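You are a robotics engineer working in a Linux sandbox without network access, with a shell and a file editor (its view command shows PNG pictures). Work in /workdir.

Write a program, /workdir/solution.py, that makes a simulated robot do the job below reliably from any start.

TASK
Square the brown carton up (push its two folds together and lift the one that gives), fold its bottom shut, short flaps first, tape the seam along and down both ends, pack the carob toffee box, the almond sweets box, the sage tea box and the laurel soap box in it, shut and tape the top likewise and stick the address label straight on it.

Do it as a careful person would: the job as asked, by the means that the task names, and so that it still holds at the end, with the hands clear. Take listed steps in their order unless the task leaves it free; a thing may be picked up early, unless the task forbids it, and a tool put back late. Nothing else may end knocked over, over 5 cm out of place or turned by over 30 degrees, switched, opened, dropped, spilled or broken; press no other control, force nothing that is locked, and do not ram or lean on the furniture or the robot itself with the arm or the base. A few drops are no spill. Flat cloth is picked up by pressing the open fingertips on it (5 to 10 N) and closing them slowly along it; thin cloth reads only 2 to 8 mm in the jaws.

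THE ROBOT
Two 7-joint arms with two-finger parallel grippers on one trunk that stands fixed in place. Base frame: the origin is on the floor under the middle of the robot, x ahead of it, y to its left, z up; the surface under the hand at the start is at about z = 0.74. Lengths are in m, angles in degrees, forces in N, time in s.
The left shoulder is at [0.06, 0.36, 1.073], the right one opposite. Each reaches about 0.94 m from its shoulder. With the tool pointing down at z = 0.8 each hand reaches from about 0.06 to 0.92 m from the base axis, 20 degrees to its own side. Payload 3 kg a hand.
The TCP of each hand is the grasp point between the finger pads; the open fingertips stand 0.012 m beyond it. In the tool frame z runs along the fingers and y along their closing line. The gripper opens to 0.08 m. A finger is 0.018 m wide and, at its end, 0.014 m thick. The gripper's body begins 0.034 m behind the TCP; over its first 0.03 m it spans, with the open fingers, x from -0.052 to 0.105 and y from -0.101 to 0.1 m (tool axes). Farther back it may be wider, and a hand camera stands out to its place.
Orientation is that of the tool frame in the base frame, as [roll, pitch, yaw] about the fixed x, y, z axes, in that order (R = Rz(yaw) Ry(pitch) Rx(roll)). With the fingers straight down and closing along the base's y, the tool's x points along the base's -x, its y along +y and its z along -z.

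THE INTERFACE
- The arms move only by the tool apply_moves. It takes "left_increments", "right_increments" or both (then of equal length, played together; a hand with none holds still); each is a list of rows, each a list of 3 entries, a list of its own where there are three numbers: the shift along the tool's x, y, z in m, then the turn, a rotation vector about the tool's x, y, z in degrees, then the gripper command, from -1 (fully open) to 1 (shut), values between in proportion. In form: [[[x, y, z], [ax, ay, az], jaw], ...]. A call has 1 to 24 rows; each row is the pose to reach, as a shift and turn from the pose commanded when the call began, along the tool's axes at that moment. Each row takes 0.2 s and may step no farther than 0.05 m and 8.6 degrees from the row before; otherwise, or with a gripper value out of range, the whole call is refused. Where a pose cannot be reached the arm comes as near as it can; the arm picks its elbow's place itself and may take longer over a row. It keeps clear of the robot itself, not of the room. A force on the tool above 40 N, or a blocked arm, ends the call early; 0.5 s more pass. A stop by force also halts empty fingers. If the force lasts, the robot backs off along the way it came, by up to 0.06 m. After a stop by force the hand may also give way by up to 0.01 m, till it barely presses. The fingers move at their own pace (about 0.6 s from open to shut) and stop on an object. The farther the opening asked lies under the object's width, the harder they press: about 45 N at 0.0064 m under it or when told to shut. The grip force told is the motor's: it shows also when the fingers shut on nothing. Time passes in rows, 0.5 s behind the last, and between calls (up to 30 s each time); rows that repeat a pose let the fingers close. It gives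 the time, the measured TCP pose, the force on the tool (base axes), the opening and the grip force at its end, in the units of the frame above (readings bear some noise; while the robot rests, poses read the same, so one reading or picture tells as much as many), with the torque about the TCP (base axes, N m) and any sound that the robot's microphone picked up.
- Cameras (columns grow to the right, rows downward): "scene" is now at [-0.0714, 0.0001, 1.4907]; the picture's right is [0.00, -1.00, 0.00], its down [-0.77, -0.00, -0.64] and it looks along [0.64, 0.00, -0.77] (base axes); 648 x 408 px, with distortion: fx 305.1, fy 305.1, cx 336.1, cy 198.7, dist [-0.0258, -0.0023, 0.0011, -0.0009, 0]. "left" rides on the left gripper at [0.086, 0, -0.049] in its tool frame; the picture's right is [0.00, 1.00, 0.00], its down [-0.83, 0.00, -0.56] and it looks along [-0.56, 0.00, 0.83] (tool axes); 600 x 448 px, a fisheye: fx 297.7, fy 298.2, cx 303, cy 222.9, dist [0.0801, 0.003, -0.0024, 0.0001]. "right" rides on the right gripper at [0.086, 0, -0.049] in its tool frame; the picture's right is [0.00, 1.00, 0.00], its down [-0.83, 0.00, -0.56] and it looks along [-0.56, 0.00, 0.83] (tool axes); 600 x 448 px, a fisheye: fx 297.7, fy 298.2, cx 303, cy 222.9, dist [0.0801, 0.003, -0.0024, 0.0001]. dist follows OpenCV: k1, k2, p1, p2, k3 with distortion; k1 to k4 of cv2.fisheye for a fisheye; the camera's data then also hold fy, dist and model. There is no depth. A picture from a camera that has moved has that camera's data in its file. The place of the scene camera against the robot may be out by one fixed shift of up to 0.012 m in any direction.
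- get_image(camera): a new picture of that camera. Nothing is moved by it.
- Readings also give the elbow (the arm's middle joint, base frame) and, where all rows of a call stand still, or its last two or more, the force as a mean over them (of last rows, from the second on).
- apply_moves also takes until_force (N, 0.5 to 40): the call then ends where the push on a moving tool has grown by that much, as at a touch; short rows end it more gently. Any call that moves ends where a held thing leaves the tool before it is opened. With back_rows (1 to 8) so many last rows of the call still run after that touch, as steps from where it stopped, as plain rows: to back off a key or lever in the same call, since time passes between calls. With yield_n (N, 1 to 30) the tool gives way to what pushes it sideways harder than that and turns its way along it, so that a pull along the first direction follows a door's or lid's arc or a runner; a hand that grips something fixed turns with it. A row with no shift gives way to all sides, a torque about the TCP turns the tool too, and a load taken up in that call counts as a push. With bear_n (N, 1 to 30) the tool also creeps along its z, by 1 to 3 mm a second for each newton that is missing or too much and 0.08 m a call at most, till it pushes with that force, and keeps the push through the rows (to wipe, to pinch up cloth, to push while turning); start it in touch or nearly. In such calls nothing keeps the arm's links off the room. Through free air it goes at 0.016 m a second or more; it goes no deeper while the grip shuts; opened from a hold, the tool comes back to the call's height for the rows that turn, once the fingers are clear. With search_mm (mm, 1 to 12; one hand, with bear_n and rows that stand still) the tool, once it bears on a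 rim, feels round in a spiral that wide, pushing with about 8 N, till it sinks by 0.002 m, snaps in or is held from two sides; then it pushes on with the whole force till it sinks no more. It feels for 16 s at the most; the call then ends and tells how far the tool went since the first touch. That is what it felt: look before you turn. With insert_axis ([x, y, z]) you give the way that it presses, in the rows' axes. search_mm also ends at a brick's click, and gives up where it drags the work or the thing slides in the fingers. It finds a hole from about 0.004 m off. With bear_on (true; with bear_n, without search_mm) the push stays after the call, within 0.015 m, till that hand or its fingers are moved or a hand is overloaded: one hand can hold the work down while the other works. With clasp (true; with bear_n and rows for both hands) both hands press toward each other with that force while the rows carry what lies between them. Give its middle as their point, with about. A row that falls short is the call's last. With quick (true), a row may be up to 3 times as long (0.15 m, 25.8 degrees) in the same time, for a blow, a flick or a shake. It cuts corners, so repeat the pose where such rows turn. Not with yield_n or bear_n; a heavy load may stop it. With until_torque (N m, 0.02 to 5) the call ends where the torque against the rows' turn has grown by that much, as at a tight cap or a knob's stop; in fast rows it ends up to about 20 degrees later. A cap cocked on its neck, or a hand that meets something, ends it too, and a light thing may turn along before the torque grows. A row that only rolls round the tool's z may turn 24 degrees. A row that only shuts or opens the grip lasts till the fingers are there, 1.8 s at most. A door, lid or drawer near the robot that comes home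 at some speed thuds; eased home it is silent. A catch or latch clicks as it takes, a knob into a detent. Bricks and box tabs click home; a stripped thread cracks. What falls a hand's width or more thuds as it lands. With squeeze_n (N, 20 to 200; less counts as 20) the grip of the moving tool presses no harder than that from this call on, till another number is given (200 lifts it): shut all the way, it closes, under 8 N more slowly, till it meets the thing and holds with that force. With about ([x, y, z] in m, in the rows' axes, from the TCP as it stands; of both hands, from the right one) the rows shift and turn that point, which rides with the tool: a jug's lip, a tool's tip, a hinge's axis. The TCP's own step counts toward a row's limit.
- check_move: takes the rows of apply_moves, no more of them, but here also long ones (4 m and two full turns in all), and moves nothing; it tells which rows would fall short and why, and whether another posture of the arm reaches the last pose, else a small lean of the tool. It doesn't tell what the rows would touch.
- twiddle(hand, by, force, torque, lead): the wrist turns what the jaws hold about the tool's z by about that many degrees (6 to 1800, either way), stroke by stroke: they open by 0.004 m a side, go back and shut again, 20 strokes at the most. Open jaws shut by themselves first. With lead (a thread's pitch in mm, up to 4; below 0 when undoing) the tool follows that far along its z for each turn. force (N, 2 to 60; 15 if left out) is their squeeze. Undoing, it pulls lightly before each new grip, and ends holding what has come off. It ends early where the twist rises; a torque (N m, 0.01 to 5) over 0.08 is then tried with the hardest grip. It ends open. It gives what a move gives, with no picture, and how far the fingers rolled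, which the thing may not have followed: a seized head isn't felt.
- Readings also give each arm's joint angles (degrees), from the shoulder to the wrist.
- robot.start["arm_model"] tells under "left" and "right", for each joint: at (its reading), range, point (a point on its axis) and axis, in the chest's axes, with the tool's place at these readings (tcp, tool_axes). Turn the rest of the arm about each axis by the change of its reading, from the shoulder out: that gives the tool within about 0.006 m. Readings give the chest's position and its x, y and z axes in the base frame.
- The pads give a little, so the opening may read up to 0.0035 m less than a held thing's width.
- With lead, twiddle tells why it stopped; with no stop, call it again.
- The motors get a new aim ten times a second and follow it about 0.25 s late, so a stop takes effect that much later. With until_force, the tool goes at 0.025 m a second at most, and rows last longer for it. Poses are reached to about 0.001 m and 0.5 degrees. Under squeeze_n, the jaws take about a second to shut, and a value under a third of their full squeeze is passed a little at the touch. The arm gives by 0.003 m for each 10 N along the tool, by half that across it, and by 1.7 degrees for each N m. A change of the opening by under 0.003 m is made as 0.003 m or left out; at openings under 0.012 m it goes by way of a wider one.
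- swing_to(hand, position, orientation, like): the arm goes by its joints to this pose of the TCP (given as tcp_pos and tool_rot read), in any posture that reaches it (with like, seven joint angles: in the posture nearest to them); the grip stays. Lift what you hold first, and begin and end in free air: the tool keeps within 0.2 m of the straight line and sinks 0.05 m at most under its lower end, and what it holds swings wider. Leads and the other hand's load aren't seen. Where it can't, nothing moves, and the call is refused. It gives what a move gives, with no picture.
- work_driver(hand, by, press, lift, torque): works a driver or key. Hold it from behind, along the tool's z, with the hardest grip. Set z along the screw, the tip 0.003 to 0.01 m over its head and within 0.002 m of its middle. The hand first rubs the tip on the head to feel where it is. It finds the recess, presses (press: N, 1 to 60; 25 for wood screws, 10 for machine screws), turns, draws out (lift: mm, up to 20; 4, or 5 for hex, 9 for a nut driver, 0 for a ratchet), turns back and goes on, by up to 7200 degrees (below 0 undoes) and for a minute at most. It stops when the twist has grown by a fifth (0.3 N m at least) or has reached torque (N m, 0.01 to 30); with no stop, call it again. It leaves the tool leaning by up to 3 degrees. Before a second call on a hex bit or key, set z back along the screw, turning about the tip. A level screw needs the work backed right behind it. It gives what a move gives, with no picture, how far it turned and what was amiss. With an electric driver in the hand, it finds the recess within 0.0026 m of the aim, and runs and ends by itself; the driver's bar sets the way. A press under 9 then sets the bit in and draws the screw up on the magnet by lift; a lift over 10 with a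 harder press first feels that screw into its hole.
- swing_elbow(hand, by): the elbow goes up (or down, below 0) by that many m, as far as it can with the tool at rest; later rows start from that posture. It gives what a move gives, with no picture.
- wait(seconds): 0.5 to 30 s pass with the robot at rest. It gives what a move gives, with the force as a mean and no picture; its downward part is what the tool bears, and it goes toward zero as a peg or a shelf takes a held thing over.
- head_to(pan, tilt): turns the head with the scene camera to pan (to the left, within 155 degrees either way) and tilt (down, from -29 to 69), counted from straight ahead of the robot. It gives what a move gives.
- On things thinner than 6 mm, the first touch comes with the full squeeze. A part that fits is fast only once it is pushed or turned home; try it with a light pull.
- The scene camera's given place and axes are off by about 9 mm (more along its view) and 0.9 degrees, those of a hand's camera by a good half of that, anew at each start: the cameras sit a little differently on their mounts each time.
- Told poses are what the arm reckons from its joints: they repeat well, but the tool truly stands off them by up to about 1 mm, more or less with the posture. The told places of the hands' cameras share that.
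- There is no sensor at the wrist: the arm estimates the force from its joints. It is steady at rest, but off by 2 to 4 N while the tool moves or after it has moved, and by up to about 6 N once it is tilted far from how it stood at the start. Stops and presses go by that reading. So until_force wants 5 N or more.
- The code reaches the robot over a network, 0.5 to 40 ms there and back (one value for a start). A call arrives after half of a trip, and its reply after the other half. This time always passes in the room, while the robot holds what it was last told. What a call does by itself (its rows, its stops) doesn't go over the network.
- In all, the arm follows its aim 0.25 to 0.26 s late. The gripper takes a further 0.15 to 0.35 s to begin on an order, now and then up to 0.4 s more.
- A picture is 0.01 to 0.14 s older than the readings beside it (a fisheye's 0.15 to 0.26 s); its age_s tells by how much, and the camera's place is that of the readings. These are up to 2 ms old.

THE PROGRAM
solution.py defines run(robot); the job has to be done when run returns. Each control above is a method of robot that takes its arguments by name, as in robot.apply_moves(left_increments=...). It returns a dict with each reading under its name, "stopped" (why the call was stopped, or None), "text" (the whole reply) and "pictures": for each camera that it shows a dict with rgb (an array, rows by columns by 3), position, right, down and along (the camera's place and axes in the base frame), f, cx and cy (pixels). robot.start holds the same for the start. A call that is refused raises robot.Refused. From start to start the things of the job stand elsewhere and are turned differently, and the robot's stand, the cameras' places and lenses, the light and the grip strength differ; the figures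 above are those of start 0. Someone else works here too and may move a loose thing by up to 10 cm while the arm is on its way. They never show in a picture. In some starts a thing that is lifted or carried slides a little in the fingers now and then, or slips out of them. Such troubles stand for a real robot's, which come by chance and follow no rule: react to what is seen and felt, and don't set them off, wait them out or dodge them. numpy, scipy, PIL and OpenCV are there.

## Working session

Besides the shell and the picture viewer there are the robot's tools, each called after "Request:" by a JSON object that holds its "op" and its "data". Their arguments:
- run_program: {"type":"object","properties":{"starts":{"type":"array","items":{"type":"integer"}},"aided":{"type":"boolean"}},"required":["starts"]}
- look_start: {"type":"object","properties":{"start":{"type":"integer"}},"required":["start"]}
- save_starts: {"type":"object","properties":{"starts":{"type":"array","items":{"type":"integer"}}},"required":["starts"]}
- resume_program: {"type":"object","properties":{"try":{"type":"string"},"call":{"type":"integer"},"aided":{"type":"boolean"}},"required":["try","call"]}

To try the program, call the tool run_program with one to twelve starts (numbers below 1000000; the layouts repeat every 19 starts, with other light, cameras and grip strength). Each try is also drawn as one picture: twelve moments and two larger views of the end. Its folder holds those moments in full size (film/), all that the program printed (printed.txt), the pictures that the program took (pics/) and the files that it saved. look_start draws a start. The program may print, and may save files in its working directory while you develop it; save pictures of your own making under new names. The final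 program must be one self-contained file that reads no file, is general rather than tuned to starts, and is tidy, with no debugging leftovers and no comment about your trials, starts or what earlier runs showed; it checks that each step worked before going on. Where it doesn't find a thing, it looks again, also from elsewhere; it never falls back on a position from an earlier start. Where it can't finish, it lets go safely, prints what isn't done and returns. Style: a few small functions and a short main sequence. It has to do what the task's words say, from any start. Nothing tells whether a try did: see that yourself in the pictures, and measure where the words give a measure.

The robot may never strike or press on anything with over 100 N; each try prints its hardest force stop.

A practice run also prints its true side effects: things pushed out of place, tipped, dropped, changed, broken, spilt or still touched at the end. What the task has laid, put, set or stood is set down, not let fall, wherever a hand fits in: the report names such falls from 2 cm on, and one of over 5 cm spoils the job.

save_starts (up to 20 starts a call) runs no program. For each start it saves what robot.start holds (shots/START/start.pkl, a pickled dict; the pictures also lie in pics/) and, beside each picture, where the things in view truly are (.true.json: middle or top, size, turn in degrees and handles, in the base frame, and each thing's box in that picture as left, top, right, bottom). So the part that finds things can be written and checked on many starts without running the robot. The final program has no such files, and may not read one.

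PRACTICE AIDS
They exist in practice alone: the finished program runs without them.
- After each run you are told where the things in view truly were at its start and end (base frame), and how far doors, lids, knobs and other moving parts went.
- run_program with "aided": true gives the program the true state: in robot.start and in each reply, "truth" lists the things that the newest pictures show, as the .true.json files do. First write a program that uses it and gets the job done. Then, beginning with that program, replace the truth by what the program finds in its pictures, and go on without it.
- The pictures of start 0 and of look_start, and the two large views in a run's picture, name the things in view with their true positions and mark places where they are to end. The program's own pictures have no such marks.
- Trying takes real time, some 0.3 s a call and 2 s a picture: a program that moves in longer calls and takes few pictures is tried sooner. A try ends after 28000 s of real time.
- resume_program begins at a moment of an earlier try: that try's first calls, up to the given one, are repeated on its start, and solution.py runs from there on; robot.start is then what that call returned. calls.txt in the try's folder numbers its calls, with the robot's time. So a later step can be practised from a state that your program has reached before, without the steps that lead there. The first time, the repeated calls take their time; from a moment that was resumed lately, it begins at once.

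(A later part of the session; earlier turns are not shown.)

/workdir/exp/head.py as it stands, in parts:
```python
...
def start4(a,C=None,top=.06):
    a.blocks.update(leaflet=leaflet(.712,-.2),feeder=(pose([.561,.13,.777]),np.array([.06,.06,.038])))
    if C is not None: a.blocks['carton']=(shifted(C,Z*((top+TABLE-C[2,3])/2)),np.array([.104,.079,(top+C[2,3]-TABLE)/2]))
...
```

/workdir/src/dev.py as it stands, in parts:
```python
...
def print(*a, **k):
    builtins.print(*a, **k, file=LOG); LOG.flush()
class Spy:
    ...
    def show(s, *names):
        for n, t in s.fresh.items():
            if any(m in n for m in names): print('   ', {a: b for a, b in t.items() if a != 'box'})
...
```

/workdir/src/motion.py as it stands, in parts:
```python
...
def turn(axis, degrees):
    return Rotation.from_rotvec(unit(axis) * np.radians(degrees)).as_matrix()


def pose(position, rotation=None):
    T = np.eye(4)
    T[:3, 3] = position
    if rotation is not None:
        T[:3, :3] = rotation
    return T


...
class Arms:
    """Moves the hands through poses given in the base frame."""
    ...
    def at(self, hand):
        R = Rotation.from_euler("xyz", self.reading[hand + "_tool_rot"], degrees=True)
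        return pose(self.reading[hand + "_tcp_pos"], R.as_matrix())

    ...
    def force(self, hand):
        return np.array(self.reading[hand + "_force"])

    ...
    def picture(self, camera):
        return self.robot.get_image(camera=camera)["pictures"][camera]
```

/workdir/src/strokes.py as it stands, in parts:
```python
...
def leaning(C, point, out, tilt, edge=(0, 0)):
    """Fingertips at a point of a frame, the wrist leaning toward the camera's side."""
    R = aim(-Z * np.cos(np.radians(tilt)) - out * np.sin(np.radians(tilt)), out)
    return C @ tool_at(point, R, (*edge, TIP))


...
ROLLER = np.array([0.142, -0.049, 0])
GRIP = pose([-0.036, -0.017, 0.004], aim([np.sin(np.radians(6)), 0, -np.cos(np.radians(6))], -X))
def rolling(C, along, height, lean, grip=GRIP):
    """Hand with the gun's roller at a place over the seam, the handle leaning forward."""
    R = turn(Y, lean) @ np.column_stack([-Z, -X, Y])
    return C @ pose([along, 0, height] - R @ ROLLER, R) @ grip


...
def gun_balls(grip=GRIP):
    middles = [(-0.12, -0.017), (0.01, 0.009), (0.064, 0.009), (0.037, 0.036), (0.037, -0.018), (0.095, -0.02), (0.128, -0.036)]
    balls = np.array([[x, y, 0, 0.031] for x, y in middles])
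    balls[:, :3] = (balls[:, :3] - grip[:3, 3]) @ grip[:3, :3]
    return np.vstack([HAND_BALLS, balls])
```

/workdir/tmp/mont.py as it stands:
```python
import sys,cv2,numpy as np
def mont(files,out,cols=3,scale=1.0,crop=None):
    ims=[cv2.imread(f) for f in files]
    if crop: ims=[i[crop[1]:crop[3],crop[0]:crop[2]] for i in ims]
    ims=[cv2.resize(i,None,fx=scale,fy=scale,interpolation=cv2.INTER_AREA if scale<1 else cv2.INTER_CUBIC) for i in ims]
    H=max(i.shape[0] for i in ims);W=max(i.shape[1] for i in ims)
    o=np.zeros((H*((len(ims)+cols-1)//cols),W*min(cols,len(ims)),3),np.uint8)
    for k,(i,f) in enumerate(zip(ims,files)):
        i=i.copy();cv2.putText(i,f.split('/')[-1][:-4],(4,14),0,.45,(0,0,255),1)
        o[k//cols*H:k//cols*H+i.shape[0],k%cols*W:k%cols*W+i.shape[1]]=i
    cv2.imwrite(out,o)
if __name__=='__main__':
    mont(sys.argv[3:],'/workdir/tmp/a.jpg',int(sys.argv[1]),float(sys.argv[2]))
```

```bash
cd /workdir && cat src/reach.py src/camera.py src/dev.py exp/head.py exp/e17.py mk.sh last.sh pics.sh
```

```text
def clearance(balls, blocks):
    """Least distance of balls (x, y, z, radius along the last axis) from blocks (pose, half sizes)."""
    least = np.full(balls.shape[:-2], 1.0)
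    for place, half in blocks:
        over = np.abs((balls[..., :3] - place[:3, 3]) @ place[:3, :3]) - half
        distance = np.linalg.norm(np.maximum(over, 0), axis=-1) + np.minimum(over.max(-1), 0)
        least = np.minimum(least, (distance - balls[..., 3]).min(-1))
    return least


def apart(one, other):
    """Least distance between two sets of balls."""
    distance = np.linalg.norm(one[..., :, None, :3] - other[..., None, :, :3], axis=-1)
    return (distance - one[..., :, None, 3] - other[..., None, :, 3]).min((-1, -2))


HAND_BALLS = np.array([[0, y, -0.058, 0.03] for y in (-0.072, -0.025, 0.025, 0.072)]
                      + [[0, -0.072, -0.085, 0.03], [0, 0.072, -0.085, 0.03], [0, -0.07, -0.13, 0.028],
                         [-0.032, 0, -0.061, 0.025], [0.094, 0, -0.064, 0.023], [0, -0.03, -0.008, 0.02], [0, 0.03, -0.008, 0.02]])
ROOM = [(pose([0.6, 0, TABLE - 0.1]), np.array([0.4, 1.0, 0.1])), (pose([-0.15, 0, 1.0]), np.array([0.1, 0.15, 0.6]))]


def carried(balls, p, R):
    """Balls given in the tool's frame, for many tool poses."""
    centres = p[:, None] + balls[:, :3] @ R.transpose(0, 2, 1)
    return np.concatenate([centres, np.broadcast_to(balls[:, 3:], (len(p), len(balls), 1))], -1)


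class Linkage:
    """Kinematics of one arm, for many postures at once."""

    def __init__(self, start, hand):
        model = start["arm_model"][hand]
        chest = pose(start["chest position"], np.array(start["chest axes"]).T)
        self.zero = np.array(model["at"], float)
        self.limits = np.array(model["range"], float).T
        self.axes = np.array([unit(chest[:3, :3] @ a) for a in model["axis"]])
        self.points = np.array(model["point"]) @ chest[:3, :3].T + chest[:3, 3]
        self.tool = chest @ pose(model["tcp"], Rotation.from_matrix(np.array(model["tool_axes"]).T).as_matrix())
        self.cross = np.array([np.cross(np.eye(3), a) for a in self.axes])
        self.side = SIDE[hand]
        self.load = HAND_BALLS

    def forward(self, q):
        """Tool position, tool rotation, and each joint's axis and point."""
        angle = np.radians(q - self.zero)[..., None, None]
        spins = np.eye(3) + np.sin(angle) * self.cross + (1 - np.cos(angle)) * (self.cross @ self.cross)
        R, t, axes, points = np.tile(np.eye(3), (len(q), 1, 1)), np.zeros((len(q), 3)), [], []
        for i in range(7):
            axes.append(R @ self.axes[i])
            points.append(R @ self.points[i] + t)
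            R = R @ spins[:, i]
            t = points[-1] - R @ self.points[i]
        return R @ self.tool[:3, 3] + t, R @ self.tool[:3, :3], np.stack(axes, 1), np.stack(points, 1)

    def toward(self, q, T, rounds):
        """Least joint motion toward a tool pose, as the arm makes it; also what is left of the way."""
        for _ in range(rounds):
            p, R, axes, points = self.forward(q)
            miss = np.hstack([T[:3, 3] - p, Rotation.from_matrix(T[:3, :3] @ R.transpose(0, 2, 1)).as_rotvec()])
            J = np.concatenate([np.cross(axes, p[:, None] - points), axes], 2)
            step = J @ np.linalg.solve(J.transpose(0, 2, 1) @ J + 1e-4 * np.eye(6), miss[..., None])
            step = np.degrees(step[..., 0])
            q = np.clip(q + step * np.minimum(1, 15 / (np.abs(step).max(1, keepdims=True) + 1e-9)), *self.limits)
        return q, np.linalg.norm(miss * [1, 1, 1, 0.2, 0.2, 0.2], axis=1)

    def balls(self, q):
        """Balls that wrap the arm (the first 11), the hand and its load."""
        p, R, axes, points = self.forward(q.reshape(-1, 7))
        shoulder, elbow, wrist, z = points[:, 1], points[:, 3], points[:, 4], R[:, :, 2]
        bulge = 0.065 * self.side * axes[:, 5]
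        parts = [(shoulder + s * (elbow - shoulder), 0.08) for s in (0, 0.5, 1)]
        parts += [(elbow + s * (wrist - elbow), 0.065) for s in (0.25, 0.5, 1)]
        parts += [(elbow + s * (wrist - elbow) + bulge, 0.05) for s in (0.75, 1)]
        parts += [(p - back * z, r) for back, r in ((0.24, 0.052), (0.185, 0.05), (0.13, 0.047))]
        arm = np.stack([np.column_stack([c, np.full(len(p), r)]) for c, r in parts], 1)
        return np.concatenate([arm, carried(self.load, p, R)], 1).reshape(*q.shape[:-1], -1, 4)

    def clear(self, q, blocks):
        """Mark for the room left around postures: above 0 is safe, 1 is ample."""
        balls = self.balls(q)
        return np.minimum(clearance(balls[..., :11, :], ROOM + blocks) / 0.04, clearance(balls[..., 11:, :], blocks) / 0.02)

    def follow(self, q, path, blocks):
        """Postures at a path's poses from each first posture, and a mark for each."""
        track, mark = [q], np.ones(len(q))
        for A, B in zip(path, path[1:]):
            distance, angle = gap(A, B)
            count = int(np.ceil(max(distance / 0.03, angle / 6)))
            for i in range(count):
                before = q
                q, miss = self.toward(q, blend(A, B, (i + 1) / count), 3)
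                room = np.minimum(q - self.limits[0], self.limits[1] - q).min(1)
                mark = np.min([mark, (room - 1) / 15, 1 - miss / 0.002, self.clear(q, blocks), 2 - np.abs(q - before).max(1) / 18], 0)
            track.append(q)
        return np.stack(track, 1), mark

    def postures(self, T, count=150):
        """Postures of all kinds that put the tool at a pose."""
        low, high = [-100, -50, -100, 60, -160, 0, -205], [100, 70, 100, 165, 160, 130, 115]
        q, miss = self.toward(np.random.default_rng(0).uniform(low, high, (count, 7)), T, 30)
        q = q[(miss < 0.001) & (np.abs(q[:, 2]) < 120)]
        return q[np.unique(np.round(q / [20, 999, 20, 999, 60, 999, 90]), axis=0, return_index=True)[1]]

    def raised(self, T):
        """The pose above another from which a swing cannot bring the hand or its load down on anything."""
        wide = (np.linalg.norm(self.load[:, :2], axis=1) + self.load[:, 3]).max()
        return shifted(T, max(0.0, 1.02 + wide - T[2, 3]) * Z)

    def options(self, now, path, blocks, passed, anew):
        """Ways to the start of a path (straight, overhead, then swings) and tracks along it, with marks and costs."""
        p, R = self.forward(now[None])[:2]
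        here, first = pose(p[0], R[0]), path[0]
        up, over = self.raised(here), self.raised(first)
        ways, marks = self.follow(now[None], [here] + leg(here, first, 14), blocks)
        costs = np.zeros(1)
        if anew:
            high, mark = self.follow(now[None], [here] + leg(here, up, 3) + leg(up, over, 8) + leg(over, first, 3), blocks)
            q = self.postures(first)
            down, lowered = self.follow(q, [first] + leg(first, over, 3), blocks)
            across = high[0, 3] + np.linspace(0, 1, 9)[1:-1, None] * (down[:, -1:] - high[0, 3])
            swung = np.concatenate([np.repeat(high[:, :4], len(q), 0), across, down[:, ::-1]], 1)
            ways, marks = np.vstack([ways, high, swung]), np.r_[marks, mark, lowered]
            costs = np.r_[0, 0.03, 0.12 + 0.0003 * np.abs(q - now).sum(1)]
        tracks, followed = self.follow(ways[:, -1], path, blocks)
        marks = np.min([marks, followed, self.clear(ways[:, 1:], blocks + passed).min(1)], 0)
        elbows = self.forward(tracks.reshape(-1, 7))[3][:, 3, 2].reshape(len(tracks), -1)
        return ways, tracks, marks, costs + 0.001 * np.abs(tracks[:, 0, 2]) + 3 * np.maximum(0, 1.22 - elbows.min(1))
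import cv2


class View:
    """A picture with its camera: maps between the base frame and pixels."""

    def __init__(self, shot, correction=None):
        self.rgb = np.asarray(shot["rgb"])
        axes = np.column_stack([shot["right"], shot["down"], shot["along"]]).astype(float)
        u, _, vt = np.linalg.svd(axes)
        self.told = pose(shot["position"], u @ vt)
        self.pose = self.told if correction is None else self.told @ correction
        self.focal = np.array([shot["f"], shot.get("fy", shot["f"])], float)
        self.centre = np.array([shot["cx"], shot["cy"]], float)
        self.dist = np.array(shot.get("dist", [0] * 5), float)
        self.fisheye = shot.get("model") == "fisheye"

    def lens(self, local):
        """Pixels of points given in the camera's axes."""
        x, y, z = np.moveaxis(local, -1, 0)
        k = self.dist
        if self.fisheye:
            r = np.hypot(x, y) + 1e-12
            a = np.minimum(np.arctan2(r, z), 1.6)
            s = a * (1 + a ** 2 * (k[0] + a ** 2 * (k[1] + a ** 2 * (k[2] + a ** 2 * k[3])))) / r
            flat = np.stack([x * s, y * s], -1)
        else:
            x, y = x / np.maximum(z, 1e-3), y / np.maximum(z, 1e-3)
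            q = np.minimum(x * x + y * y, 3.0)
            s = 1 + q * (k[0] + q * (k[1] + q * k[4]))
            flat = np.stack([x * s + 2 * k[2] * x * y + k[3] * (q + 2 * x * x),
                             y * s + k[2] * (q + 2 * y * y) + 2 * k[3] * x * y], -1)
        return flat * self.focal + self.centre

    def pixels(self, points):
        return self.lens((np.asarray(points, float) - self.pose[:3, 3]) @ self.pose[:3, :3])

    def local_rays(self, pixels):
        K = np.array([[self.focal[0], 0, self.centre[0]], [0, self.focal[1], self.centre[1]], [0, 0, 1]])
        given = np.asarray(pixels, float).reshape(-1, 1, 2)
        undo = cv2.fisheye.undistortPoints if self.fisheye else cv2.undistortPoints
        flat = undo(given, K, self.dist).reshape(-1, 2)
        rays = np.column_stack([flat, np.ones(len(flat))])
        return rays / np.linalg.norm(rays, axis=1, keepdims=True)

    def at_height(self, pixels, z):
        """Where the pixels' rays meet a level plane."""
        rays = self.local_rays(pixels) @ self.pose[:3, :3].T
        eye = self.pose[:3, 3]
        return eye + rays * ((z - eye[2]) / np.minimum(rays[:, 2], -1e-3))[:, None]

    def sample(self, image, points, outside=0):
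        """Values of a picture at a grid of points of the base frame."""
        px = self.pixels(points).astype(np.float32)
        return cv2.remap(image, px[..., 0], px[..., 1], cv2.INTER_LINEAR, borderValue=outside)

# ---------------- dev helpers ----------------
import pickle, time
np.set_printoptions(precision=4, suppress=True, linewidth=200)
import builtins
LOG = open('log.txt', 'w')
def print(*a, **k):
    builtins.print(*a, **k, file=LOG); LOG.flush()
class Spy:
    def __init__(s, robot):
        s.r = robot; s.start = robot.start; s.Refused = robot.Refused; s.n = 0; s.truth = {}; s.log = []; s.verbose = True
        s.take(robot.start)
        s.first = robot.start if 'arm_model' in robot.start else MODEL
    def take(s, o):
        s.fresh = {t['name'].replace('brown carton ', ''): t for t in o.get('truth', [])}
        s.truth.update(s.fresh)
    def __getattr__(s, name):
        def call(**k):
            o = getattr(s.r, name)(**k); s.n += 1; s.take(o)
            s.log.append((s.n, name, {a: b for a, b in o.items() if a not in ('pictures', 'text')}))
            if s.verbose and 't' in o:
                hs = [h for h in HANDS if h + '_increments' in k or k.get('hand') == h] or HANDS
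                f = lambda v, d=3: '[' + ' '.join(f'{x:.{d}f}' for x in v) + ']'
                extra = [l for l in o['text'].split('\n') if not l.startswith(('t:', 'left_', 'right_', 'chest', 'head', 'left joints', 'right joints', 'stops so far'))]
                extra = [l[:130] for l in extra]
                print(f"#{s.n} {o['t']:.0f}s {name[:5]}", *[f"{h[0].upper()}{f(o[h+'_tcp_pos'])} F{f(o[h+'_force'],1)} w{o[h+'_gripper_width']*1000:.0f}" + (f" q{f(o[h+'_joint angles'],0)}" if s.verbose > 1 else '') for h in hs], s.angles(), *extra)
            elif s.verbose and name == 'get_image':
                print(f"#{s.n} pic {k['camera']}", s.angles())
            return o
        return call
    def angles(s):
        return ' '.join(''.join(w[0] for w in n.split()[:2]) + f"{t['now']:.1f}" for n, t in sorted(s.fresh.items()) if 'now' in t)
    def show(s, *names):
        for n, t in s.fresh.items():
            if any(m in n for m in names): print('   ', {a: b for a, b in t.items() if a != 'box'})
    def save(s):
        pickle.dump(s.log, open('log.pkl', 'wb'))

def run(robot):
    spy = Spy(robot)
    try:
        main(spy)
    except Exception:
        import traceback; print(traceback.format_exc()); builtins.print(traceback.format_exc()[-600:])
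    spy.save()
    print('END', spy.n)

CAM = np.array([[0, 1, 0], [-.8266, 0, -.5628], [-.5628, 0, .8266]]).T
def eye_pose(cam, target, right):
    cam = np.array(cam, float); al = unit(np.array(target) - cam)
    r = unit(np.array(right, float) - al * np.dot(right, al)); R = np.array([r, np.cross(al, r), al]).T @ CAM.T
    u, _, vt = np.linalg.svd(R); R = u @ vt
    return pose(cam - R @ np.array([.086, 0, -.049]), R)

MODEL={'arm_model': {'left': {'at': [6.88, 0.76, 2.13, 116.18, -0.03, 63.05, 9.04], 'range': [[-164.0, 164.0], [-99.0, 99.0], [-164.0, 164.0], [6.0, 174.0], [-164.0, 164.0], [-33.0, 179.0], [-209.0, 119.0]], 'point': [[0.06, 0.36, 0.0], [0.06, 0.36, 0.0], [0.0642, 0.3595, 0.316], [0.1456, 0.3466, 0.3149], [0.5207, 0.287, 0.2144], [0.5207, 0.287, 0.2144], [0.6076, 0.2732, 0.1075]], 'axis': [[0.0, 0.0, -1.0], [0.1198, 0.9928, 0.0], [-0.0132, 0.0016, -0.9999], [0.1567, 0.9876, -0.0005], [-0.8804, 0.1399, 0.4531], [0.157, 0.9876, 0.0], [-0.0002, 0.0001, 1.0]], 'slides': [False, False, False, False, False, False, False], 'tcp': [0.6076, 0.2732, 0.0075], 'tool_axes': [[-1.0, -0.0002, -0.0002], [-0.0002, 1.0, -0.0001], [0.0002, -0.0001, -1.0]]}, 'right': {'at': [10.23, -3.97, 4.94, 135.65, 0.46, 48.3, 14.88], 'range': [[-164.0, 164.0], [-99.0, 99.0], [-164.0, 164.0], [6.0, 174.0], [-164.0, 164.0], [-33.0, 179.0], [-209.0, 119.0]], 'point': [[0.06, -0.36, 0.0], [0.06, -0.36, 0.0], [0.0385, -0.3639, 0.3152], [0.1179, -0.3423, 0.3209], [0.4479, -0.2542, 0.1271], [0.4479, -0.2542, 0.1271], [0.533, -0.2316, 0.0201]], 'axis': [[0.0, 0.0, 1.0], [-0.1775, 0.9841, 0.0], [-0.0682, -0.0123, 0.9976], [-0.2614, 0.9652, -0.006], [0.7218, 0.1913, -0.6652], [-0.2563, 0.9666, 0.0], [0.0001, 0.0, -1.0]], 'slides': [False, False, False, False, False, False, False], 'tcp': [0.533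, -0.2316, -0.0799], 'tool_axes': [[-1.0, 0.0005, -0.0001], [0.0005, 1.0, 0.0], [0.0001, 0.0, -1.0]]}}, 'chest position': [-0.0001, 0.0001, 1.073], 'chest axes': [[1.0, 0.0004, 0.0], [-0.0004, 1.0, 0.0], [0.0, 0.0, 1.0]]}
def leaflet(x,y,yaw=0): return (pose([x,y,.74],turn(Z,yaw))@pose([.068,0,.133],turn(Y,27)),np.array([.003,.21,.15]))
def start4(a,C=None,top=.06):
    a.blocks.update(leaflet=leaflet(.712,-.2),feeder=(pose([.561,.13,.777]),np.array([.06,.06,.038])))
    if C is not None: a.blocks['carton']=(shifted(C,Z*((top+TABLE-C[2,3])/2)),np.array([.104,.079,(top+C[2,3]-TABLE)/2]))
def taping(C):
    P=lambda s,h,al:rolling(C,s,h,al)
    return alone('left',seam_holding(C))+alone('right',[P(-.16,.1,0),P(-.135,-.04,0),P(-.116,-.04,0),P(-.116,.012,0),P(-.085,.012,10)])+alone('left',seam_holding(C)[1:2]+pinning(C))+alone('right',[P(0,.012,10),P(.1,.012,10),P(.116,.012,55),P(.116,-.045,55),P(.125,-.045,35),P(.15,.06,35)])
def main(r):
    a=Arms(r); r.verbose=1
    C=pose([.432,-.1275,.907],turn(Z,230)); start4(a,C); a.links['right'].load=gun_balls()
    a.opening['left']=.064
    P=lambda s,h,al:rolling(C,s,h,al)
    def go(*w,step=.006):
        a.go(right=list(w),step=step,swivel=3); F=C[:3,:3].T@a.force('right'); print('   F',F.round(1),'T',(C[:3,:3].T@a.reading['right_torque']).round(2),'roller',((np.linalg.inv(C)@a.at('right')@np.linalg.inv(GRIP))@np.r_[ROLLER,1])[:3])
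    H=lambda s,n,h,t:leaning(C,[s,n,h],-X,t,(0,0))
    a.aimed['right']=P(-.08,.009,10)
    a.go(left=[H(.075,0,.02,-15),H(.08,-.2,.04,-10)],right=[a.aimed['right']])
    go(P(0,.009,10),step=.01); go(P(.09,.009,10),step=.01)
    a.go(left=[H(-.06,-.2,.1,10),H(-.06,-.08,.08,10)],step=.03); a.picture('left')
    a.go(left=[H(-.06,0,.03,10),H(-.06,0,.008,10)]); a.go(left=H(-.06,0,-.003,10),step=.004)
    go(P(.095,.012,10),P(.1,.012,35),P(.104,.011,55)); go(P(.109,.008,55),P(.111,.0,55)); go(P(.111,-.025,55)); go(P(.111,-.05,55))
    for al in (48,42,36,30):
        go(P(.113+max(0,(43-al))*.0005,-.05,al))
    go(P(.14,-.05,30)); go(P(.17,0,30),step=.015); go(P(.2,.08,20),step=.02)
    a.go(left=H(-.06,0,.1,10)); a.picture('left'); a.picture('scene'); r.show('gun','left wall','tape')
#!/bin/bash
# usage: mk.sh file...  -> solution.py = motion + dev + files
cd /workdir; cat src/motion.py src/reach.py src/camera.py src/strokes.py src/dev.py exp/head.py "$@" > solution.py; python3 -m py_compile solution.py
#!/bin/bash
cd /workdir; d=$(ls -d runs/* | tail -1); echo $d; tail -${1:-60} $d/log.txt | sed -E "s/ [bflr][bt]-?0\.[0-9]//g; s/'moves': 'turns', //; s/, 'shut_open.*//; s/ (bw|rw)[0-9.]+//g; s/ apply//; s/'name': 'brown carton//" | cut -c1-${W:-200}
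#!/bin/bash
# pics.sh cols scale [pattern] [run]
cd /workdir; rm -f tmp/a.jpg; d=${4:-$(ls -d runs/* | tail -1)}; python3 tmp/mont.py $1 $2 $(ls $d/pics/*.png | grep -v /000_ | grep -E "${3:-.}")
```

```bash
cd /workdir && W=260 ./last.sh 60; ls runs/043_start4 runs/043_start4/pics; cat tmp/lib.py; python3 - <<'E'
import json
d=json.load(open('shots/4/pics/000_scene.true.json'))
for t in (d if isinstance(d,list) else d['things']):
    if 'gun' in t['name'] or 'tape' in t['name'] or 'label' in t['name']: print({k:v for k,v in t.items() if k!='box'})
E
```

```text
runs/043_start4
#1 265s wait L[0.398 -0.170 0.922] F[0.9 4.1 27.9] w63 R[0.487 -0.067 1.101] F[-1.8 -1.8 11.2] w22 bb90.3 fb90.3 lb90.0 lw89.9 rb90.0
#2 268s L[0.224 -0.060 0.946] F[-0.1 0.4 1.4] w64 R[0.487 -0.068 1.101] F[-3.3 -4.2 12.7] w22 bb90.3 fb90.3 lb90.0 lw89.9 rb90.0 heard: rip
#3 271s R[0.436 -0.128 1.101] F[-0.9 -0.5 16.1] w22 bb90.3 fb90.3 lb90.0 lw89.9 rb90.0 heard: rip, rip
   F [ 1.  -0.4 16.1] T [ 0.45  0.17 -0.04] roller [-0.0024 -0.0005  0.0134]
#4 273s R[0.379 -0.197 1.101] F[-1.4 -1.9 13.2] w22 bb90.3 fb90.3 lb90.0 rb90.0 heard: rip, rip
   F [ 2.4  0.1 13.2] T [ 0.41  0.32 -0.1 ] roller [0.0879 0.0002 0.0134]
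#5 276s L[0.409 -0.027 0.986] F[-0.3 0.2 0.8] w64 bb90.3 fb90.3 lb90.0 lw89.9 rb90.0
#6 pic left bb90.3 fb90.3 lb90.0 lw89.9 rb90.0
#7 278s L[0.471 -0.079 0.922] F[-2.1 0.8 15.1] w64 bb90.3 fb90.3 lb90.0 lw89.9 rb90.0
#8 279s L[0.473 -0.081 0.922] F[-4.4 1.9 35.5] w64 bb90.3 fb90.3 ft-1.9 lb90.0 lw89.9 rb90.0
#9 284s R[0.295 -0.296 1.058] F[-2.3 -0.6 2.9] w22 bb90.3 fb90.3 ft-2.4 lb90.0 lw89.9 rb90.0 heard: rip
#10 286s R[0.286 -0.307 1.048] F[-3.5 -2.4 2.3] w22 bb90.3 fb90.3 ft-2.3 lb90.0 lw89.9 rb90.0
   F [ 4.1 -1.1  2.3] T [ 0.32  0.4  -0.13] roller [ 0.1028 -0.0012  0.0138]
#11 287s R[0.281 -0.312 1.039] F[-4.1 -4.6 10.5] w22 bb90.3 fb90.3 ft-2.3 lb90.0 lw89.9 rb90.0
   F [ 6.2 -0.2 10.5] T [ 0.42  1.34 -0.24] roller [ 0.1065 -0.0015  0.0083]
#12 288s R[0.282 -0.313 1.014] F[-3.4 -4.3 9.0] w26 bb90.3 fb90.3 ft-2.4 lb90.0 lw89.9 rb90.0 heard: rip
   F [5.5 0.2 9. ] T [ 0.16  1.38 -0.17] roller [ 0.1056 -0.0012 -0.015 ]
#13 290s R[0.282 -0.313 0.991] F[-3.2 -4.5 14.2] w28 bb90.3 fb90.3 ft-2.1 lb90.0 lw89.9 rb90.0 heard: rip
   F [ 5.5  0.4 14.2] T [ 0.32  2.72 -0.37] roller [ 0.1003  0.0014 -0.0334]
#14 291s R[0.292 -0.302 1.005] F[-3.6 -5.6 16.5] w29 bb90.3 fb90.3 ft-2.2 lb90.0 lw89.9 rb90.0
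   F [ 6.6  0.8 16.5] T [ 0.5   2.73 -0.34] roller [ 0.1004  0.     -0.0344]
#15 292s R[0.301 -0.290 1.016] F[-4.0 -6.1 19.1] w30 bb90.3 fb90.3 ft-2.0 lb90.0 lw89.9 rb90.0 heard: rip
   F [ 7.2  0.9 19.1] T [ 0.5   2.97 -0.37] roller [ 0.0988  0.0008 -0.0339]
#16 294s R[0.310 -0.281 1.026] F[-3.6 -5.2 21.9] w31 bb90.3 fb90.3 ft-2.1 lb90.0 lw89.9 rb90.0
   F [ 6.3  0.6 21.9] T [ 0.33  3.32 -0.06] roller [ 0.1002  0.0012 -0.0346]
#17 295s R[0.320 -0.269 1.034] F[-4.0 -7.3 26.5] w33 bb90.3 fb90.4 ft-1.9 lb90.1 lw89.9 rb90.1
Traceback (most recent call last):
  File "solution.py", line 551, in run
    main(spy)
    ~~~~^^^^^
  File "solution.py", line 587, in main
    go(P(.113+max(0,(43-al))*.0005,-.05,al))
    ~~^^^^^^^^^^^^^^^^^^^^^^^^^^^^^^^^^^^^^^
  File "solution.py", line 578, in go
    a.go(right=list(w),step=step,swivel=3); F=C[:3,:3].T@a.force('right'); print('   F',F.round(1),'T',(C[:3,:3].T@a.reading['right_torque']).round(2),'roller',((np.linalg.inv(C)@a.at('right')@np.linalg.inv(GRIP))@np.r_[ROLLER,1])[:3])
    ~~~~^^^^^^^^^^^^^^^^^^^^^^^^^^^^^^^^^^
  File "solution.py", line 212, in go
    raise Failed(f"a move was stopped ({stopped})")
<run_path>.Failed: a move was stopped (fell short)

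END 17
runs/043_start4:
calls.txt
film
film.png
log.pkl
log.txt
pics
printed.txt
solution.py

runs/043_start4/pics:
176_left.json
176_left.png
182_left.json
182_left.png
import json,glob,pickle,sys,os
exec(open('/workdir/src/motion.py').read()); exec(open('/workdir/src/reach.py').read()); exec(open('/workdir/src/camera.py').read())
np.set_printoptions(precision=4,suppress=True,linewidth=180)
def shot(png):
    d=json.load(open(png[:-4]+'.json')); d['rgb']=cv2.imread(png)[:,:,::-1].copy(); return d
def view(png,corr=None): return View(shot(png),corr)
def ortho(v,o,ex,ey,xr,yr,res=.0005,grid=.02):
    xs=np.arange(xr[0],xr[1],res); ys=np.arange(yr[1],yr[0],-res)
    P=np.asarray(o)+xs[None,:,None]*np.asarray(ex)+ys[:,None,None]*np.asarray(ey)
    im=v.sample(v.rgb,P)[:,:,::-1].copy()
    if grid:
        ov=im.copy()
        for g in np.arange(np.ceil(xr[0]/grid),xr[1]/grid):
            c=int(round((g*grid-xr[0])/res)); cv2.line(ov,(c,0),(c,im.shape[0]),(255,255,0),1); cv2.putText(im,'%d'%round(g*grid*1000),(c+2,10),0,.35,(0,255,255),1);cv2.putText(ov,'%d'%round(g*grid*1000),(c+2,10),0,.35,(0,255,255),1)
        for g in np.arange(np.ceil(yr[0]/grid),yr[1]/grid):
            c=int(round((yr[1]-g*grid)/res)); cv2.line(ov,(0,c),(im.shape[1],c),(255,255,0),1); cv2.putText(im,'%d'%round(g*grid*1000),(2,c-2),0,.35,(0,255,255),1);cv2.putText(ov,'%d'%round(g*grid*1000),(2,c-2),0,.35,(0,255,255),1)
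        im=cv2.addWeighted(im,.75,ov,.25,0)
    return im
def lastrun(): return sorted(glob.glob('/workdir/runs/*'))[-1]
def runpics(d=None,pat=''): return [f for f in sorted(glob.glob((d or lastrun())+'/pics/*'+pat+'.png')) if '/000_' not in f]
exec(open('/workdir/src/strokes.py').read())

S0=pickle.load(open('/workdir/shots/2/start.pkl','rb'))
class Dry:
    def __init__(s): s.start=S0
    def wait(s,**k): return dict(S0)
def dry(ql=None,qr=None):
    a=Arms(Dry())
    for h,q in (('left',ql),('right',qr)):
        if q is not None:
            a.reading[h+'_joint angles']=list(q); p,R=a.links[h].forward(np.array(q,float)[None])[:2]; a.aimed[h]=pose(p[0],R[0])
    return a
def leaflet(x,y,yaw=0): return (pose([x,y,.74],turn(Z,yaw))@pose([.068,0,.133],turn(Y,27)),np.array([.003,.21,.15]))
def from_run(run,n):
    log=pickle.load(open(glob.glob('/workdir/runs/%03d_*'%run)[0]+'/log.pkl','rb')); o=[l for l in log if l[0]<=n and 't' in l[2]][-1][2]
    return dry(o['left_joint angles'],o['right_joint angles'])
def trace(a,h,steps,q=None):
    L=a.links[h]; q=(a.joints(h) if q is None else np.array(q,float))[None]
    p,R=L.forward(q)[:2]; last=pose(p[0],R[0])
    for st in steps:
        if h in st:
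            t,m=L.follow(q,[last,st[h]],list(a.blocks.values())); q=t[:,-1]; last=st[h]; print(h,last[:3,3].round(3),q[0].round(),m.round(2))
{'name': 'address label', 'centre': [0.535, 0.13, 0.815], 'size': [0.076, 0.114, 0.0], 'yaw': -90.0, 'tilt': 0, 'foot_top_z': [0.814, 0.816]}
{'name': 'label feeder', 'centre': [0.561, 0.13, 0.777], 'size': [0.12, 0.118, 0.075], 'yaw': -90.0, 'tilt': 0, 'foot_top_z': [0.74, 0.815]}
```

```bash
cd /workdir && python3 - <<'E'
exec(open('tmp/lib.py').read())
C=pose([.432,-.1275,.907],turn(Z,230))
for run in ('041','042','043'):
    log=pickle.load(open(glob.glob('runs/%s_*'%run)[0]+'/log.pkl','rb'))
    for n,name,o in log:
        T={t['name']:t for t in o.get('truth',[])}
        out=[]
        for k in ('brown carton',):
            if k in T:
                t=T[k]; out.append((np.round((np.linalg.inv(C)@np.r_[t['centre'],1])[:3],4),t.get('yaw'),t.get('tilt')))
        print(run,n,name,out, [k for k in T if 'carton' not in k] if n==1 else '')
E
```

```text
041 1 wait [(array([ 0.   , -0.077, -0.046]), -130.0, 90)] ['carob toffee box', 'almond sweets box', 'sage tea box', 'laurel soap box', 'address label', 'red tape gun']
041 2 apply_moves [(array([ 0.   , -0.077, -0.046]), -130.0, 90)] 
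041 3 swing_to [(array([ 0.   , -0.077, -0.046]), -130.0, 90)] 
041 4 apply_moves [(array([ 0.   , -0.077, -0.046]), -130.0, 90)] 
041 5 apply_moves [(array([ 0.   , -0.077, -0.046]), -130.0, 90)] 
041 6 apply_moves [(array([ 0.0015, -0.0757, -0.046 ]), -130.0, 90)] 
041 7 apply_moves [(array([ 0.0015, -0.0757, -0.046 ]), -130.0, 90)] 
041 8 apply_moves [(array([ 0.0009, -0.075 , -0.046 ]), -130.0, 90)] 
041 9 get_image [(array([ 0.0009, -0.075 , -0.046 ]), -130.0, 90)] 
042 1 wait [(array([ 0.0015, -0.0757, -0.046 ]), -130.0, 90)] ['carob toffee box', 'almond sweets box', 'sage tea box', 'laurel soap box', 'address label', 'red tape gun']
042 2 apply_moves [(array([ 0.0015, -0.0757, -0.046 ]), -130.0, 90)] 
042 3 apply_moves [(array([ 0.0015, -0.0757, -0.046 ]), -130.0, 90)] 
042 4 apply_moves [(array([ 0.0015, -0.0757, -0.046 ]), -130.0, 90)] 
042 5 apply_moves [(array([ 0.0015, -0.0757, -0.046 ]), -130.0, 90)] 
042 6 apply_moves [(array([ 0.0015, -0.0757, -0.046 ]), -130.0, 90)] 
042 7 apply_moves [(array([ 0.0015, -0.0757, -0.046 ]), -130.0, 90)] 
042 8 apply_moves [(array([ 0.0015, -0.0757, -0.046 ]), -130.0, 90)] 
042 9 get_image [(array([ 0.0015, -0.0757, -0.046 ]), -130.0, 90)] 
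042 10 apply_moves [(array([ 0.0014, -0.0771, -0.046 ]), -130.0, 90)] 
043 1 wait [(array([ 0.0015, -0.0757, -0.046 ]), -130.0, 90)] ['carob toffee box', 'almond sweets box', 'sage tea box', 'laurel soap box', 'address label', 'red tape gun']
043 2 apply_moves [(array([ 0.0086, -0.0763, -0.046 ]), -130.0, 90)] 
043 3 apply_moves [(array([ 0.0086, -0.0763, -0.046 ]), -130.0, 90)] 
043 4 apply_moves [(array([ 0.0086, -0.0763, -0.046 ]), -130.0, 90)] 
043 5 apply_moves [(array([ 0.0078, -0.077 , -0.046 ]), -130.0, 90)] 
043 6 get_image [(array([ 0.0078, -0.077 , -0.046 ]), -130.0, 90)] 
043 7 apply_moves [(array([ 0.0086, -0.0763, -0.046 ]), -130.0, 90)] 
043 8 apply_moves [(array([ 0.0088, -0.0735, -0.046 ]), -130.0, 90)] 
043 9 apply_moves [(array([ 0.0082, -0.0728, -0.046 ]), -130.0, 90)] 
043 10 apply_moves [(array([ 0.0082, -0.0728, -0.046 ]), -130.0, 90)] 
043 11 apply_moves [(array([ 0.0082, -0.0728, -0.046 ]), -130.0, 90)] 
043 12 apply_moves [(array([ 0.0082, -0.0728, -0.046 ]), -130.0, 90)] 
043 13 apply_moves [(array([ 0.0082, -0.0728, -0.046 ]), -130.0, 90)] 
043 14 apply_moves [(array([ 0.0082, -0.0728, -0.046 ]), -130.0, 90)] 
043 15 apply_moves [(array([ 0.0088, -0.0735, -0.046 ]), -130.0, 90)] 
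043 16 apply_moves [(array([ 0.0082, -0.0728, -0.046 ]), -130.0, 90)] 
043 17 apply_moves [(array([ 0.0088, -0.0735, -0.046 ]), -130.0, 90)] 
```

```bash
cd /workdir
cat > exp/e18.py <<'E'
def main(r):
    a=Arms(r); r.verbose=1
    C0=pose([.432,-.1275,.907],turn(Z,230)); C=C0@pose([.008,0,0]); start4(a,C); a.links['right'].load=gun_balls()
    a.opening['left']=.064
    P=lambda s,h,al:rolling(C,s,h,al)
    def go(*w,step=.006):
        a.go(right=list(w),step=step,swivel=3); F=C[:3,:3].T@a.force('right'); print('   F',F.round(1),'T',(C[:3,:3].T@a.reading['right_torque']).round(2),'roller',((np.linalg.inv(C)@a.at('right')@np.linalg.inv(GRIP))@np.r_[ROLLER,1])[:3])
    H=lambda s,n,h,t:leaning(C,[s,n,h],-X,t,(0,0))
    a.aimed['right']=P(.082,.009,10)
    a.go(left=[H(-.06,-.2,.1,10),H(-.06,-.08,.08,10)],step=.03)
    a.go(left=[H(-.06,0,.03,10),H(-.06,0,.012,10)]); a.go(left=H(-.06,0,.004,10),step=.004)
    go(P(.1,.009,10),P(.112,.011,20)); go(P(.122,.006,45),P(.123,-.004,55)); go(P(.117,-.012,55)); go(P(.111,-.018,55)); go(P(.111,-.04,55)); go(P(.111,-.062,55))
    a.picture('right')
    for al in (48,42,36,30):
        go(P(.113+max(0,(43-al))*.0005,-.062,al))
    a.picture('right')
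    go(P(.128,-.066,30)); go(P(.14,-.066,30)); go(P(.17,0,30),step=.015); go(P(.2,.08,20),step=.02)
    a.picture('right')
    a.go(left=H(-.06,0,.1,10)); a.picture('left'); a.picture('scene'); r.show('gun','left wall','tape')
E
./mk.sh exp/e18.py
```

```text
(no output)
```

Request:
{"op": "resume_program", "data": {"try": "043_start4", "call": 133, "aided": true}}

```text
start 4: the program ran to its end; ended at 304 s after 24 calls; force stops 0; side effects: pp gun is still touched; picture: runs/044_start4/film.png
truly, at the start (base frame, m): brown carton middle [0.405, -0.125, 0.742], turned -90.0 degrees; carob toffee box middle [0.296, 0.278, 0.756], turned 166.0 degrees; brown carton inside top [0.365, -0.125, 0.818], turned -90.0 degrees; almond sweets box middle [0.301, 0.123, 0.758], turned -172.0 degrees; sage tea box middle [0.426, 0.055, 0.76], turned -107.0 degrees; laurel soap box middle [0.419, 0.171, 0.755], turned 22.0 degrees; address label middle [0.535, 0.13, 0.815], turned -90.0 degrees; brown carton back top flap middle [0.489, -0.275, 0.751], turned to 0.0 degrees (shut 90.0, open 0.0); brown carton front top flap middle [0.489, -0.125, 0.742], turned to 0.0 degrees (shut 90.0, open 0.0); brown carton back wall middle [0.405, -0.275, 0.751], turned to 178.0 degrees (shut 90.0, open 0.0); brown carton left top flap middle [0.485, -0.1, 0.748], turned to 0.0 degrees (shut 90.0, open 0.0); brown carton left wall middle [0.405, -0.1, 0.748], turned to 2.0 degrees (shut 90.0, open 0.0); leaflet middle [0.809, -0.2, 0.873], turned -90.0 degrees; brown carton back bottom flap middle [0.321, -0.275, 0.751], turned to 0.0 degrees (shut 90.0, open 0.0); label feeder middle [0.561, 0.13, 0.777], turned -90.0 degrees; brown carton front bottom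 flap middle [0.321, -0.125, 0.742], turned to 0.0 degrees (shut 90.0, open 0.0)
truly, at the end (base frame, m): brown carton middle [0.373, -0.079, 0.861], turned -130.0 degrees; carob toffee box middle [0.296, 0.278, 0.756], turned 166.0 degrees; brown carton inside top [0.432, -0.128, 0.901], turned -130.0 degrees; almond sweets box middle [0.42, 0.371, 0.758], turned -180.0 degrees; sage tea box middle [0.52, 0.331, 0.76], turned 0.0 degrees; laurel soap box middle [0.62, 0.33, 0.755], turned 0.0 degrees; address label middle [0.535, 0.131, 0.815], turned -90.0 degrees; red tape gun middle [0.297, -0.289, 1.137], turned 52.0 degrees; brown carton left bottom flap middle [0.473, -0.079, 0.903], turned to 89.9 degrees (shut 90.0, open 0.0); brown carton front bottom flap middle [0.402, -0.103, 0.907], turned to 90.3 degrees (shut 90.0, open 0.0); brown carton back bottom flap middle [0.462, -0.153, 0.907], turned to 90.3 degrees (shut 90.0, open 0.0); brown carton left wall middle [0.497, -0.05, 0.861], turned to 89.9 degrees (shut 90.0, open 0.0); brown carton right bottom flap middle [0.391, -0.177, 0.903], turned to 89.9 degrees (shut 90.0, open 0.0); brown carton back wall middle [0.491, -0.177, 0.861], turned to 90.1 degrees (shut 90.0, open 0.0); brown carton right wall middle [0.367, -0.206, 0.861], turned to 89.9 degrees (shut 90.0, open 0.0); brown carton left top flap middle [0.497, -0.05, 0.782], turned to -0.0 degrees (shut 90.0, open 0.0)
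truly, parts that move: brown carton back top flap turns from 90 (shut) to 0 (open) degrees: 0 at the start, 0 to 0 on the way, 0 at the end; brown carton front top flap turns from 90 (shut) to 0 (open) degrees: 0 at the start, 0 to 0.7 on the way, 0.5 at the end; brown carton back wall turns from 90 (shut) to 0 (open) degrees: 178 at the start, 90.1 to 178 on the way, 90.1 at the end; brown carton left top flap turns from 90 (shut) to 0 (open) degrees: 0 at the start, 0 to 0 on the way, -0 at the end; brown carton left wall turns from 90 (shut) to 0 (open) degrees: 2 at the start, 2 to 89.9 on the way, 89.9 at the end; brown carton back bottom flap turns from 90 (shut) to 0 (open) degrees: 0 at the start, 0 to 90.3 on the way, 90.3 at the end; brown carton front bottom flap turns from 90 (shut) to 0 (open) degrees: 0 at the start, 0 to 90.3 on the way, 90.3 at the end; brown carton right bottom flap turns from 90 (shut) to 0 (open) degrees: 90 at the start, 89.9 to 90 on the way, 89.9 at the end
```

```bash
cd /workdir && W=260 ./last.sh 60; ./pics.sh 3 0.8
```

```text
runs/044_start4
#1 274s wait L[0.225 -0.060 0.946] F[-0.8 0.5 1.7] w64 R[0.379 -0.197 1.101] F[-1.8 -1.9 13.8] w22 bb90.3 fb90.3 lb90.0 rb90.0
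#2 277s L[0.405 -0.034 0.999] F[-0.4 1.8 -2.0] w64 bb90.3 fb90.3 lb90.0 lw89.9 rb90.0
#3 279s L[0.466 -0.085 0.931] F[0.3 0.6 0.5] w64 bb90.3 fb90.3 lb90.0 lw89.9 rb90.0
#4 280s L[0.466 -0.085 0.922] F[0.5 0.3 1.0] w64 bb90.3 fb90.3 lb90.0 lw89.9 rb90.0
#5 283s R[0.339 -0.245 1.097] F[-2.5 -3.4 -2.4] w22 bb90.3 fb90.3 lb90.0 lw89.9 rb90.0 heard: rip
   F [ 4.2  0.3 -2.4] T [ 0.22 -0.13  0.  ] roller [0.1118 0.0007 0.0118]
#6 288s R[0.270 -0.327 1.033] F[1.4 1.0 0.9] w22 bb90.3 fb90.3 lb90.0 lw89.9 rb90.0 the right upper arm leant on something, up to 8 N
   F [-1.7  0.4  0.9] T [ 0.1  -0.94 -0.2 ] roller [ 0.1247 -0.0002 -0.0057]
#7 289s R[0.274 -0.324 1.024] F[-0.1 -2.9 -0.8] w22 bb90.3 fb90.3 lb90.0 lw89.9 rb90.0 the right upper arm leant on something, up to 7 N
   F [ 2.3  1.8 -0.8] T [ 0.21 -0.4   0.01] roller [ 0.1182 -0.0002 -0.0129]
#8 290s R[0.277 -0.319 1.018] F[-3.6 -3.4 -3.6] w22 bb90.3 fb90.3 lb90.0 lw89.9 rb90.0 the right upper arm leant on something, up to 4 N
   F [ 4.9 -0.6 -3.6] T [ 0.26 -0.16 -0.15] roller [ 0.1119 -0.0003 -0.0184]
#9 291s R[0.277 -0.319 0.996] F[-3.3 -1.4 -1.9] w22 bb90.3 fb90.3 lb90.0 lw89.9 rb90.0
   F [ 3.2 -1.6 -1.9] T [ 0.67 -0.16 -0.03] roller [ 0.1113  0.     -0.0396]
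#10 292s R[0.277 -0.318 0.974] F[-4.3 -3.8 -2.8] w22 bb90.3 fb90.3 lb90.0 lw89.9 rb90.0
   F [ 5.7 -0.9 -2.8] T [ 0.11 -0.3  -0.23] roller [ 0.1106 -0.0004 -0.0611]
#11 pic right bb90.3 fb90.3 lb90.0 lw89.9 rb90.0
#12 294s R[0.286 -0.308 0.988] F[-2.1 -2.8 -3.3] w22 bb90.3 fb90.3 lb90.0 lw89.9 rb90.0
   F [ 3.5  0.2 -3.3] T [ 0.27 -0.14  0.01] roller [ 0.113  -0.0004 -0.0614]
#13 295s R[0.296 -0.296 0.999] F[-3.5 -3.8 -1.4] w22 bb90.3 fb90.3 lb90.0 lw89.9 rb90.0
   F [ 5.2 -0.2 -1.4] T [ 0.49 -0.19 -0.42] roller [ 0.1129  0.0002 -0.0613]
#14 296s R[0.305 -0.285 1.009] F[-3.0 -3.8 -2.2] w22 bb90.3 fb90.3 lb90.0 lw89.9 rb90.0
   F [ 4.8  0.1 -2.2] T [ 0.44 -0.22 -0.37] roller [ 0.116   0.0002 -0.0612]
#15 297s R[0.314 -0.275 1.016] F[-3.3 -4.0 -3.0] w22 bb90.3 fb90.3 lb90.0 lw89.9 rb90.0
   F [ 5.2  0.  -3. ] T [ 0.42 -0.08 -0.27] roller [ 0.1188 -0.0002 -0.0609]
#16 pic right bb90.3 fb90.3 lb90.0 lw89.9 rb90.0
#17 298s R[0.308 -0.281 1.012] F[-2.8 -2.0 -2.8] w22 bb90.3 fb90.3 lb90.0 lw89.9 rb90.0
   F [ 3.3 -0.9 -2.8] T [0.32 0.01 0.05] roller [ 0.1278 -0.0004 -0.065 ]
#18 299s R[0.301 -0.290 1.012] F[-1.9 -2.4 -3.1] w22 bb90.3 fb90.3 lb90.0 lw89.9 rb90.0
   F [ 3.1  0.1 -3.1] T [ 0.21 -0.2  -0.22] roller [ 0.1399 -0.0005 -0.065 ]
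#19 301s R[0.281 -0.313 1.078] F[-3.7 -2.5 -3.2] w22 bb90.3 fb90.3 lb90.0 lw89.9 rb90.0
   F [ 4.3 -1.2 -3.2] T [ 0.2  -0.16 -0.24] roller [ 0.1699 -0.0004  0.0012]
#20 302s R[0.282 -0.313 1.167] F[-3.3 -3.0 -1.9] w22 bb90.3 fb90.3 lb89.9 lw89.9 rb89.9 heard: snap
   F [ 4.4 -0.6 -1.9] T [ 0.41 -0.19 -0.23] roller [0.1993 0.0001 0.0814]
#21 pic right bb90.3 fb90.3 lb89.9 lw89.9 rb89.9
#22 304s L[0.467 -0.086 1.019] F[0.1 0.1 -0.6] w64 bb90.3 fb90.3 lb89.9 lw89.9 rb89.9
#23 pic left bb90.3 fb90.3 lb89.9 lw89.9 rb89.9
#24 pic scene bb90.3 fb90.3 lb89.9 lw89.9 rb89.9
    {'name': 'red tape gun', 'centre': [0.297, -0.289, 1.137], 'size': [0.307, 0.125, 0.058], 'yaw': 52.0, 'tilt': 90, 'foot_top_z': [0.971, 1.303], 'handles': [[0.268, -0.325, 1.22]]}
    { left wall', 'centre': [0.497, -0.05, 0.861], 'axis': [0.0, 0.0, 1.0], 'pivot': [0.554, -0.1, 0.861], 'now': 89.9
END 24
```

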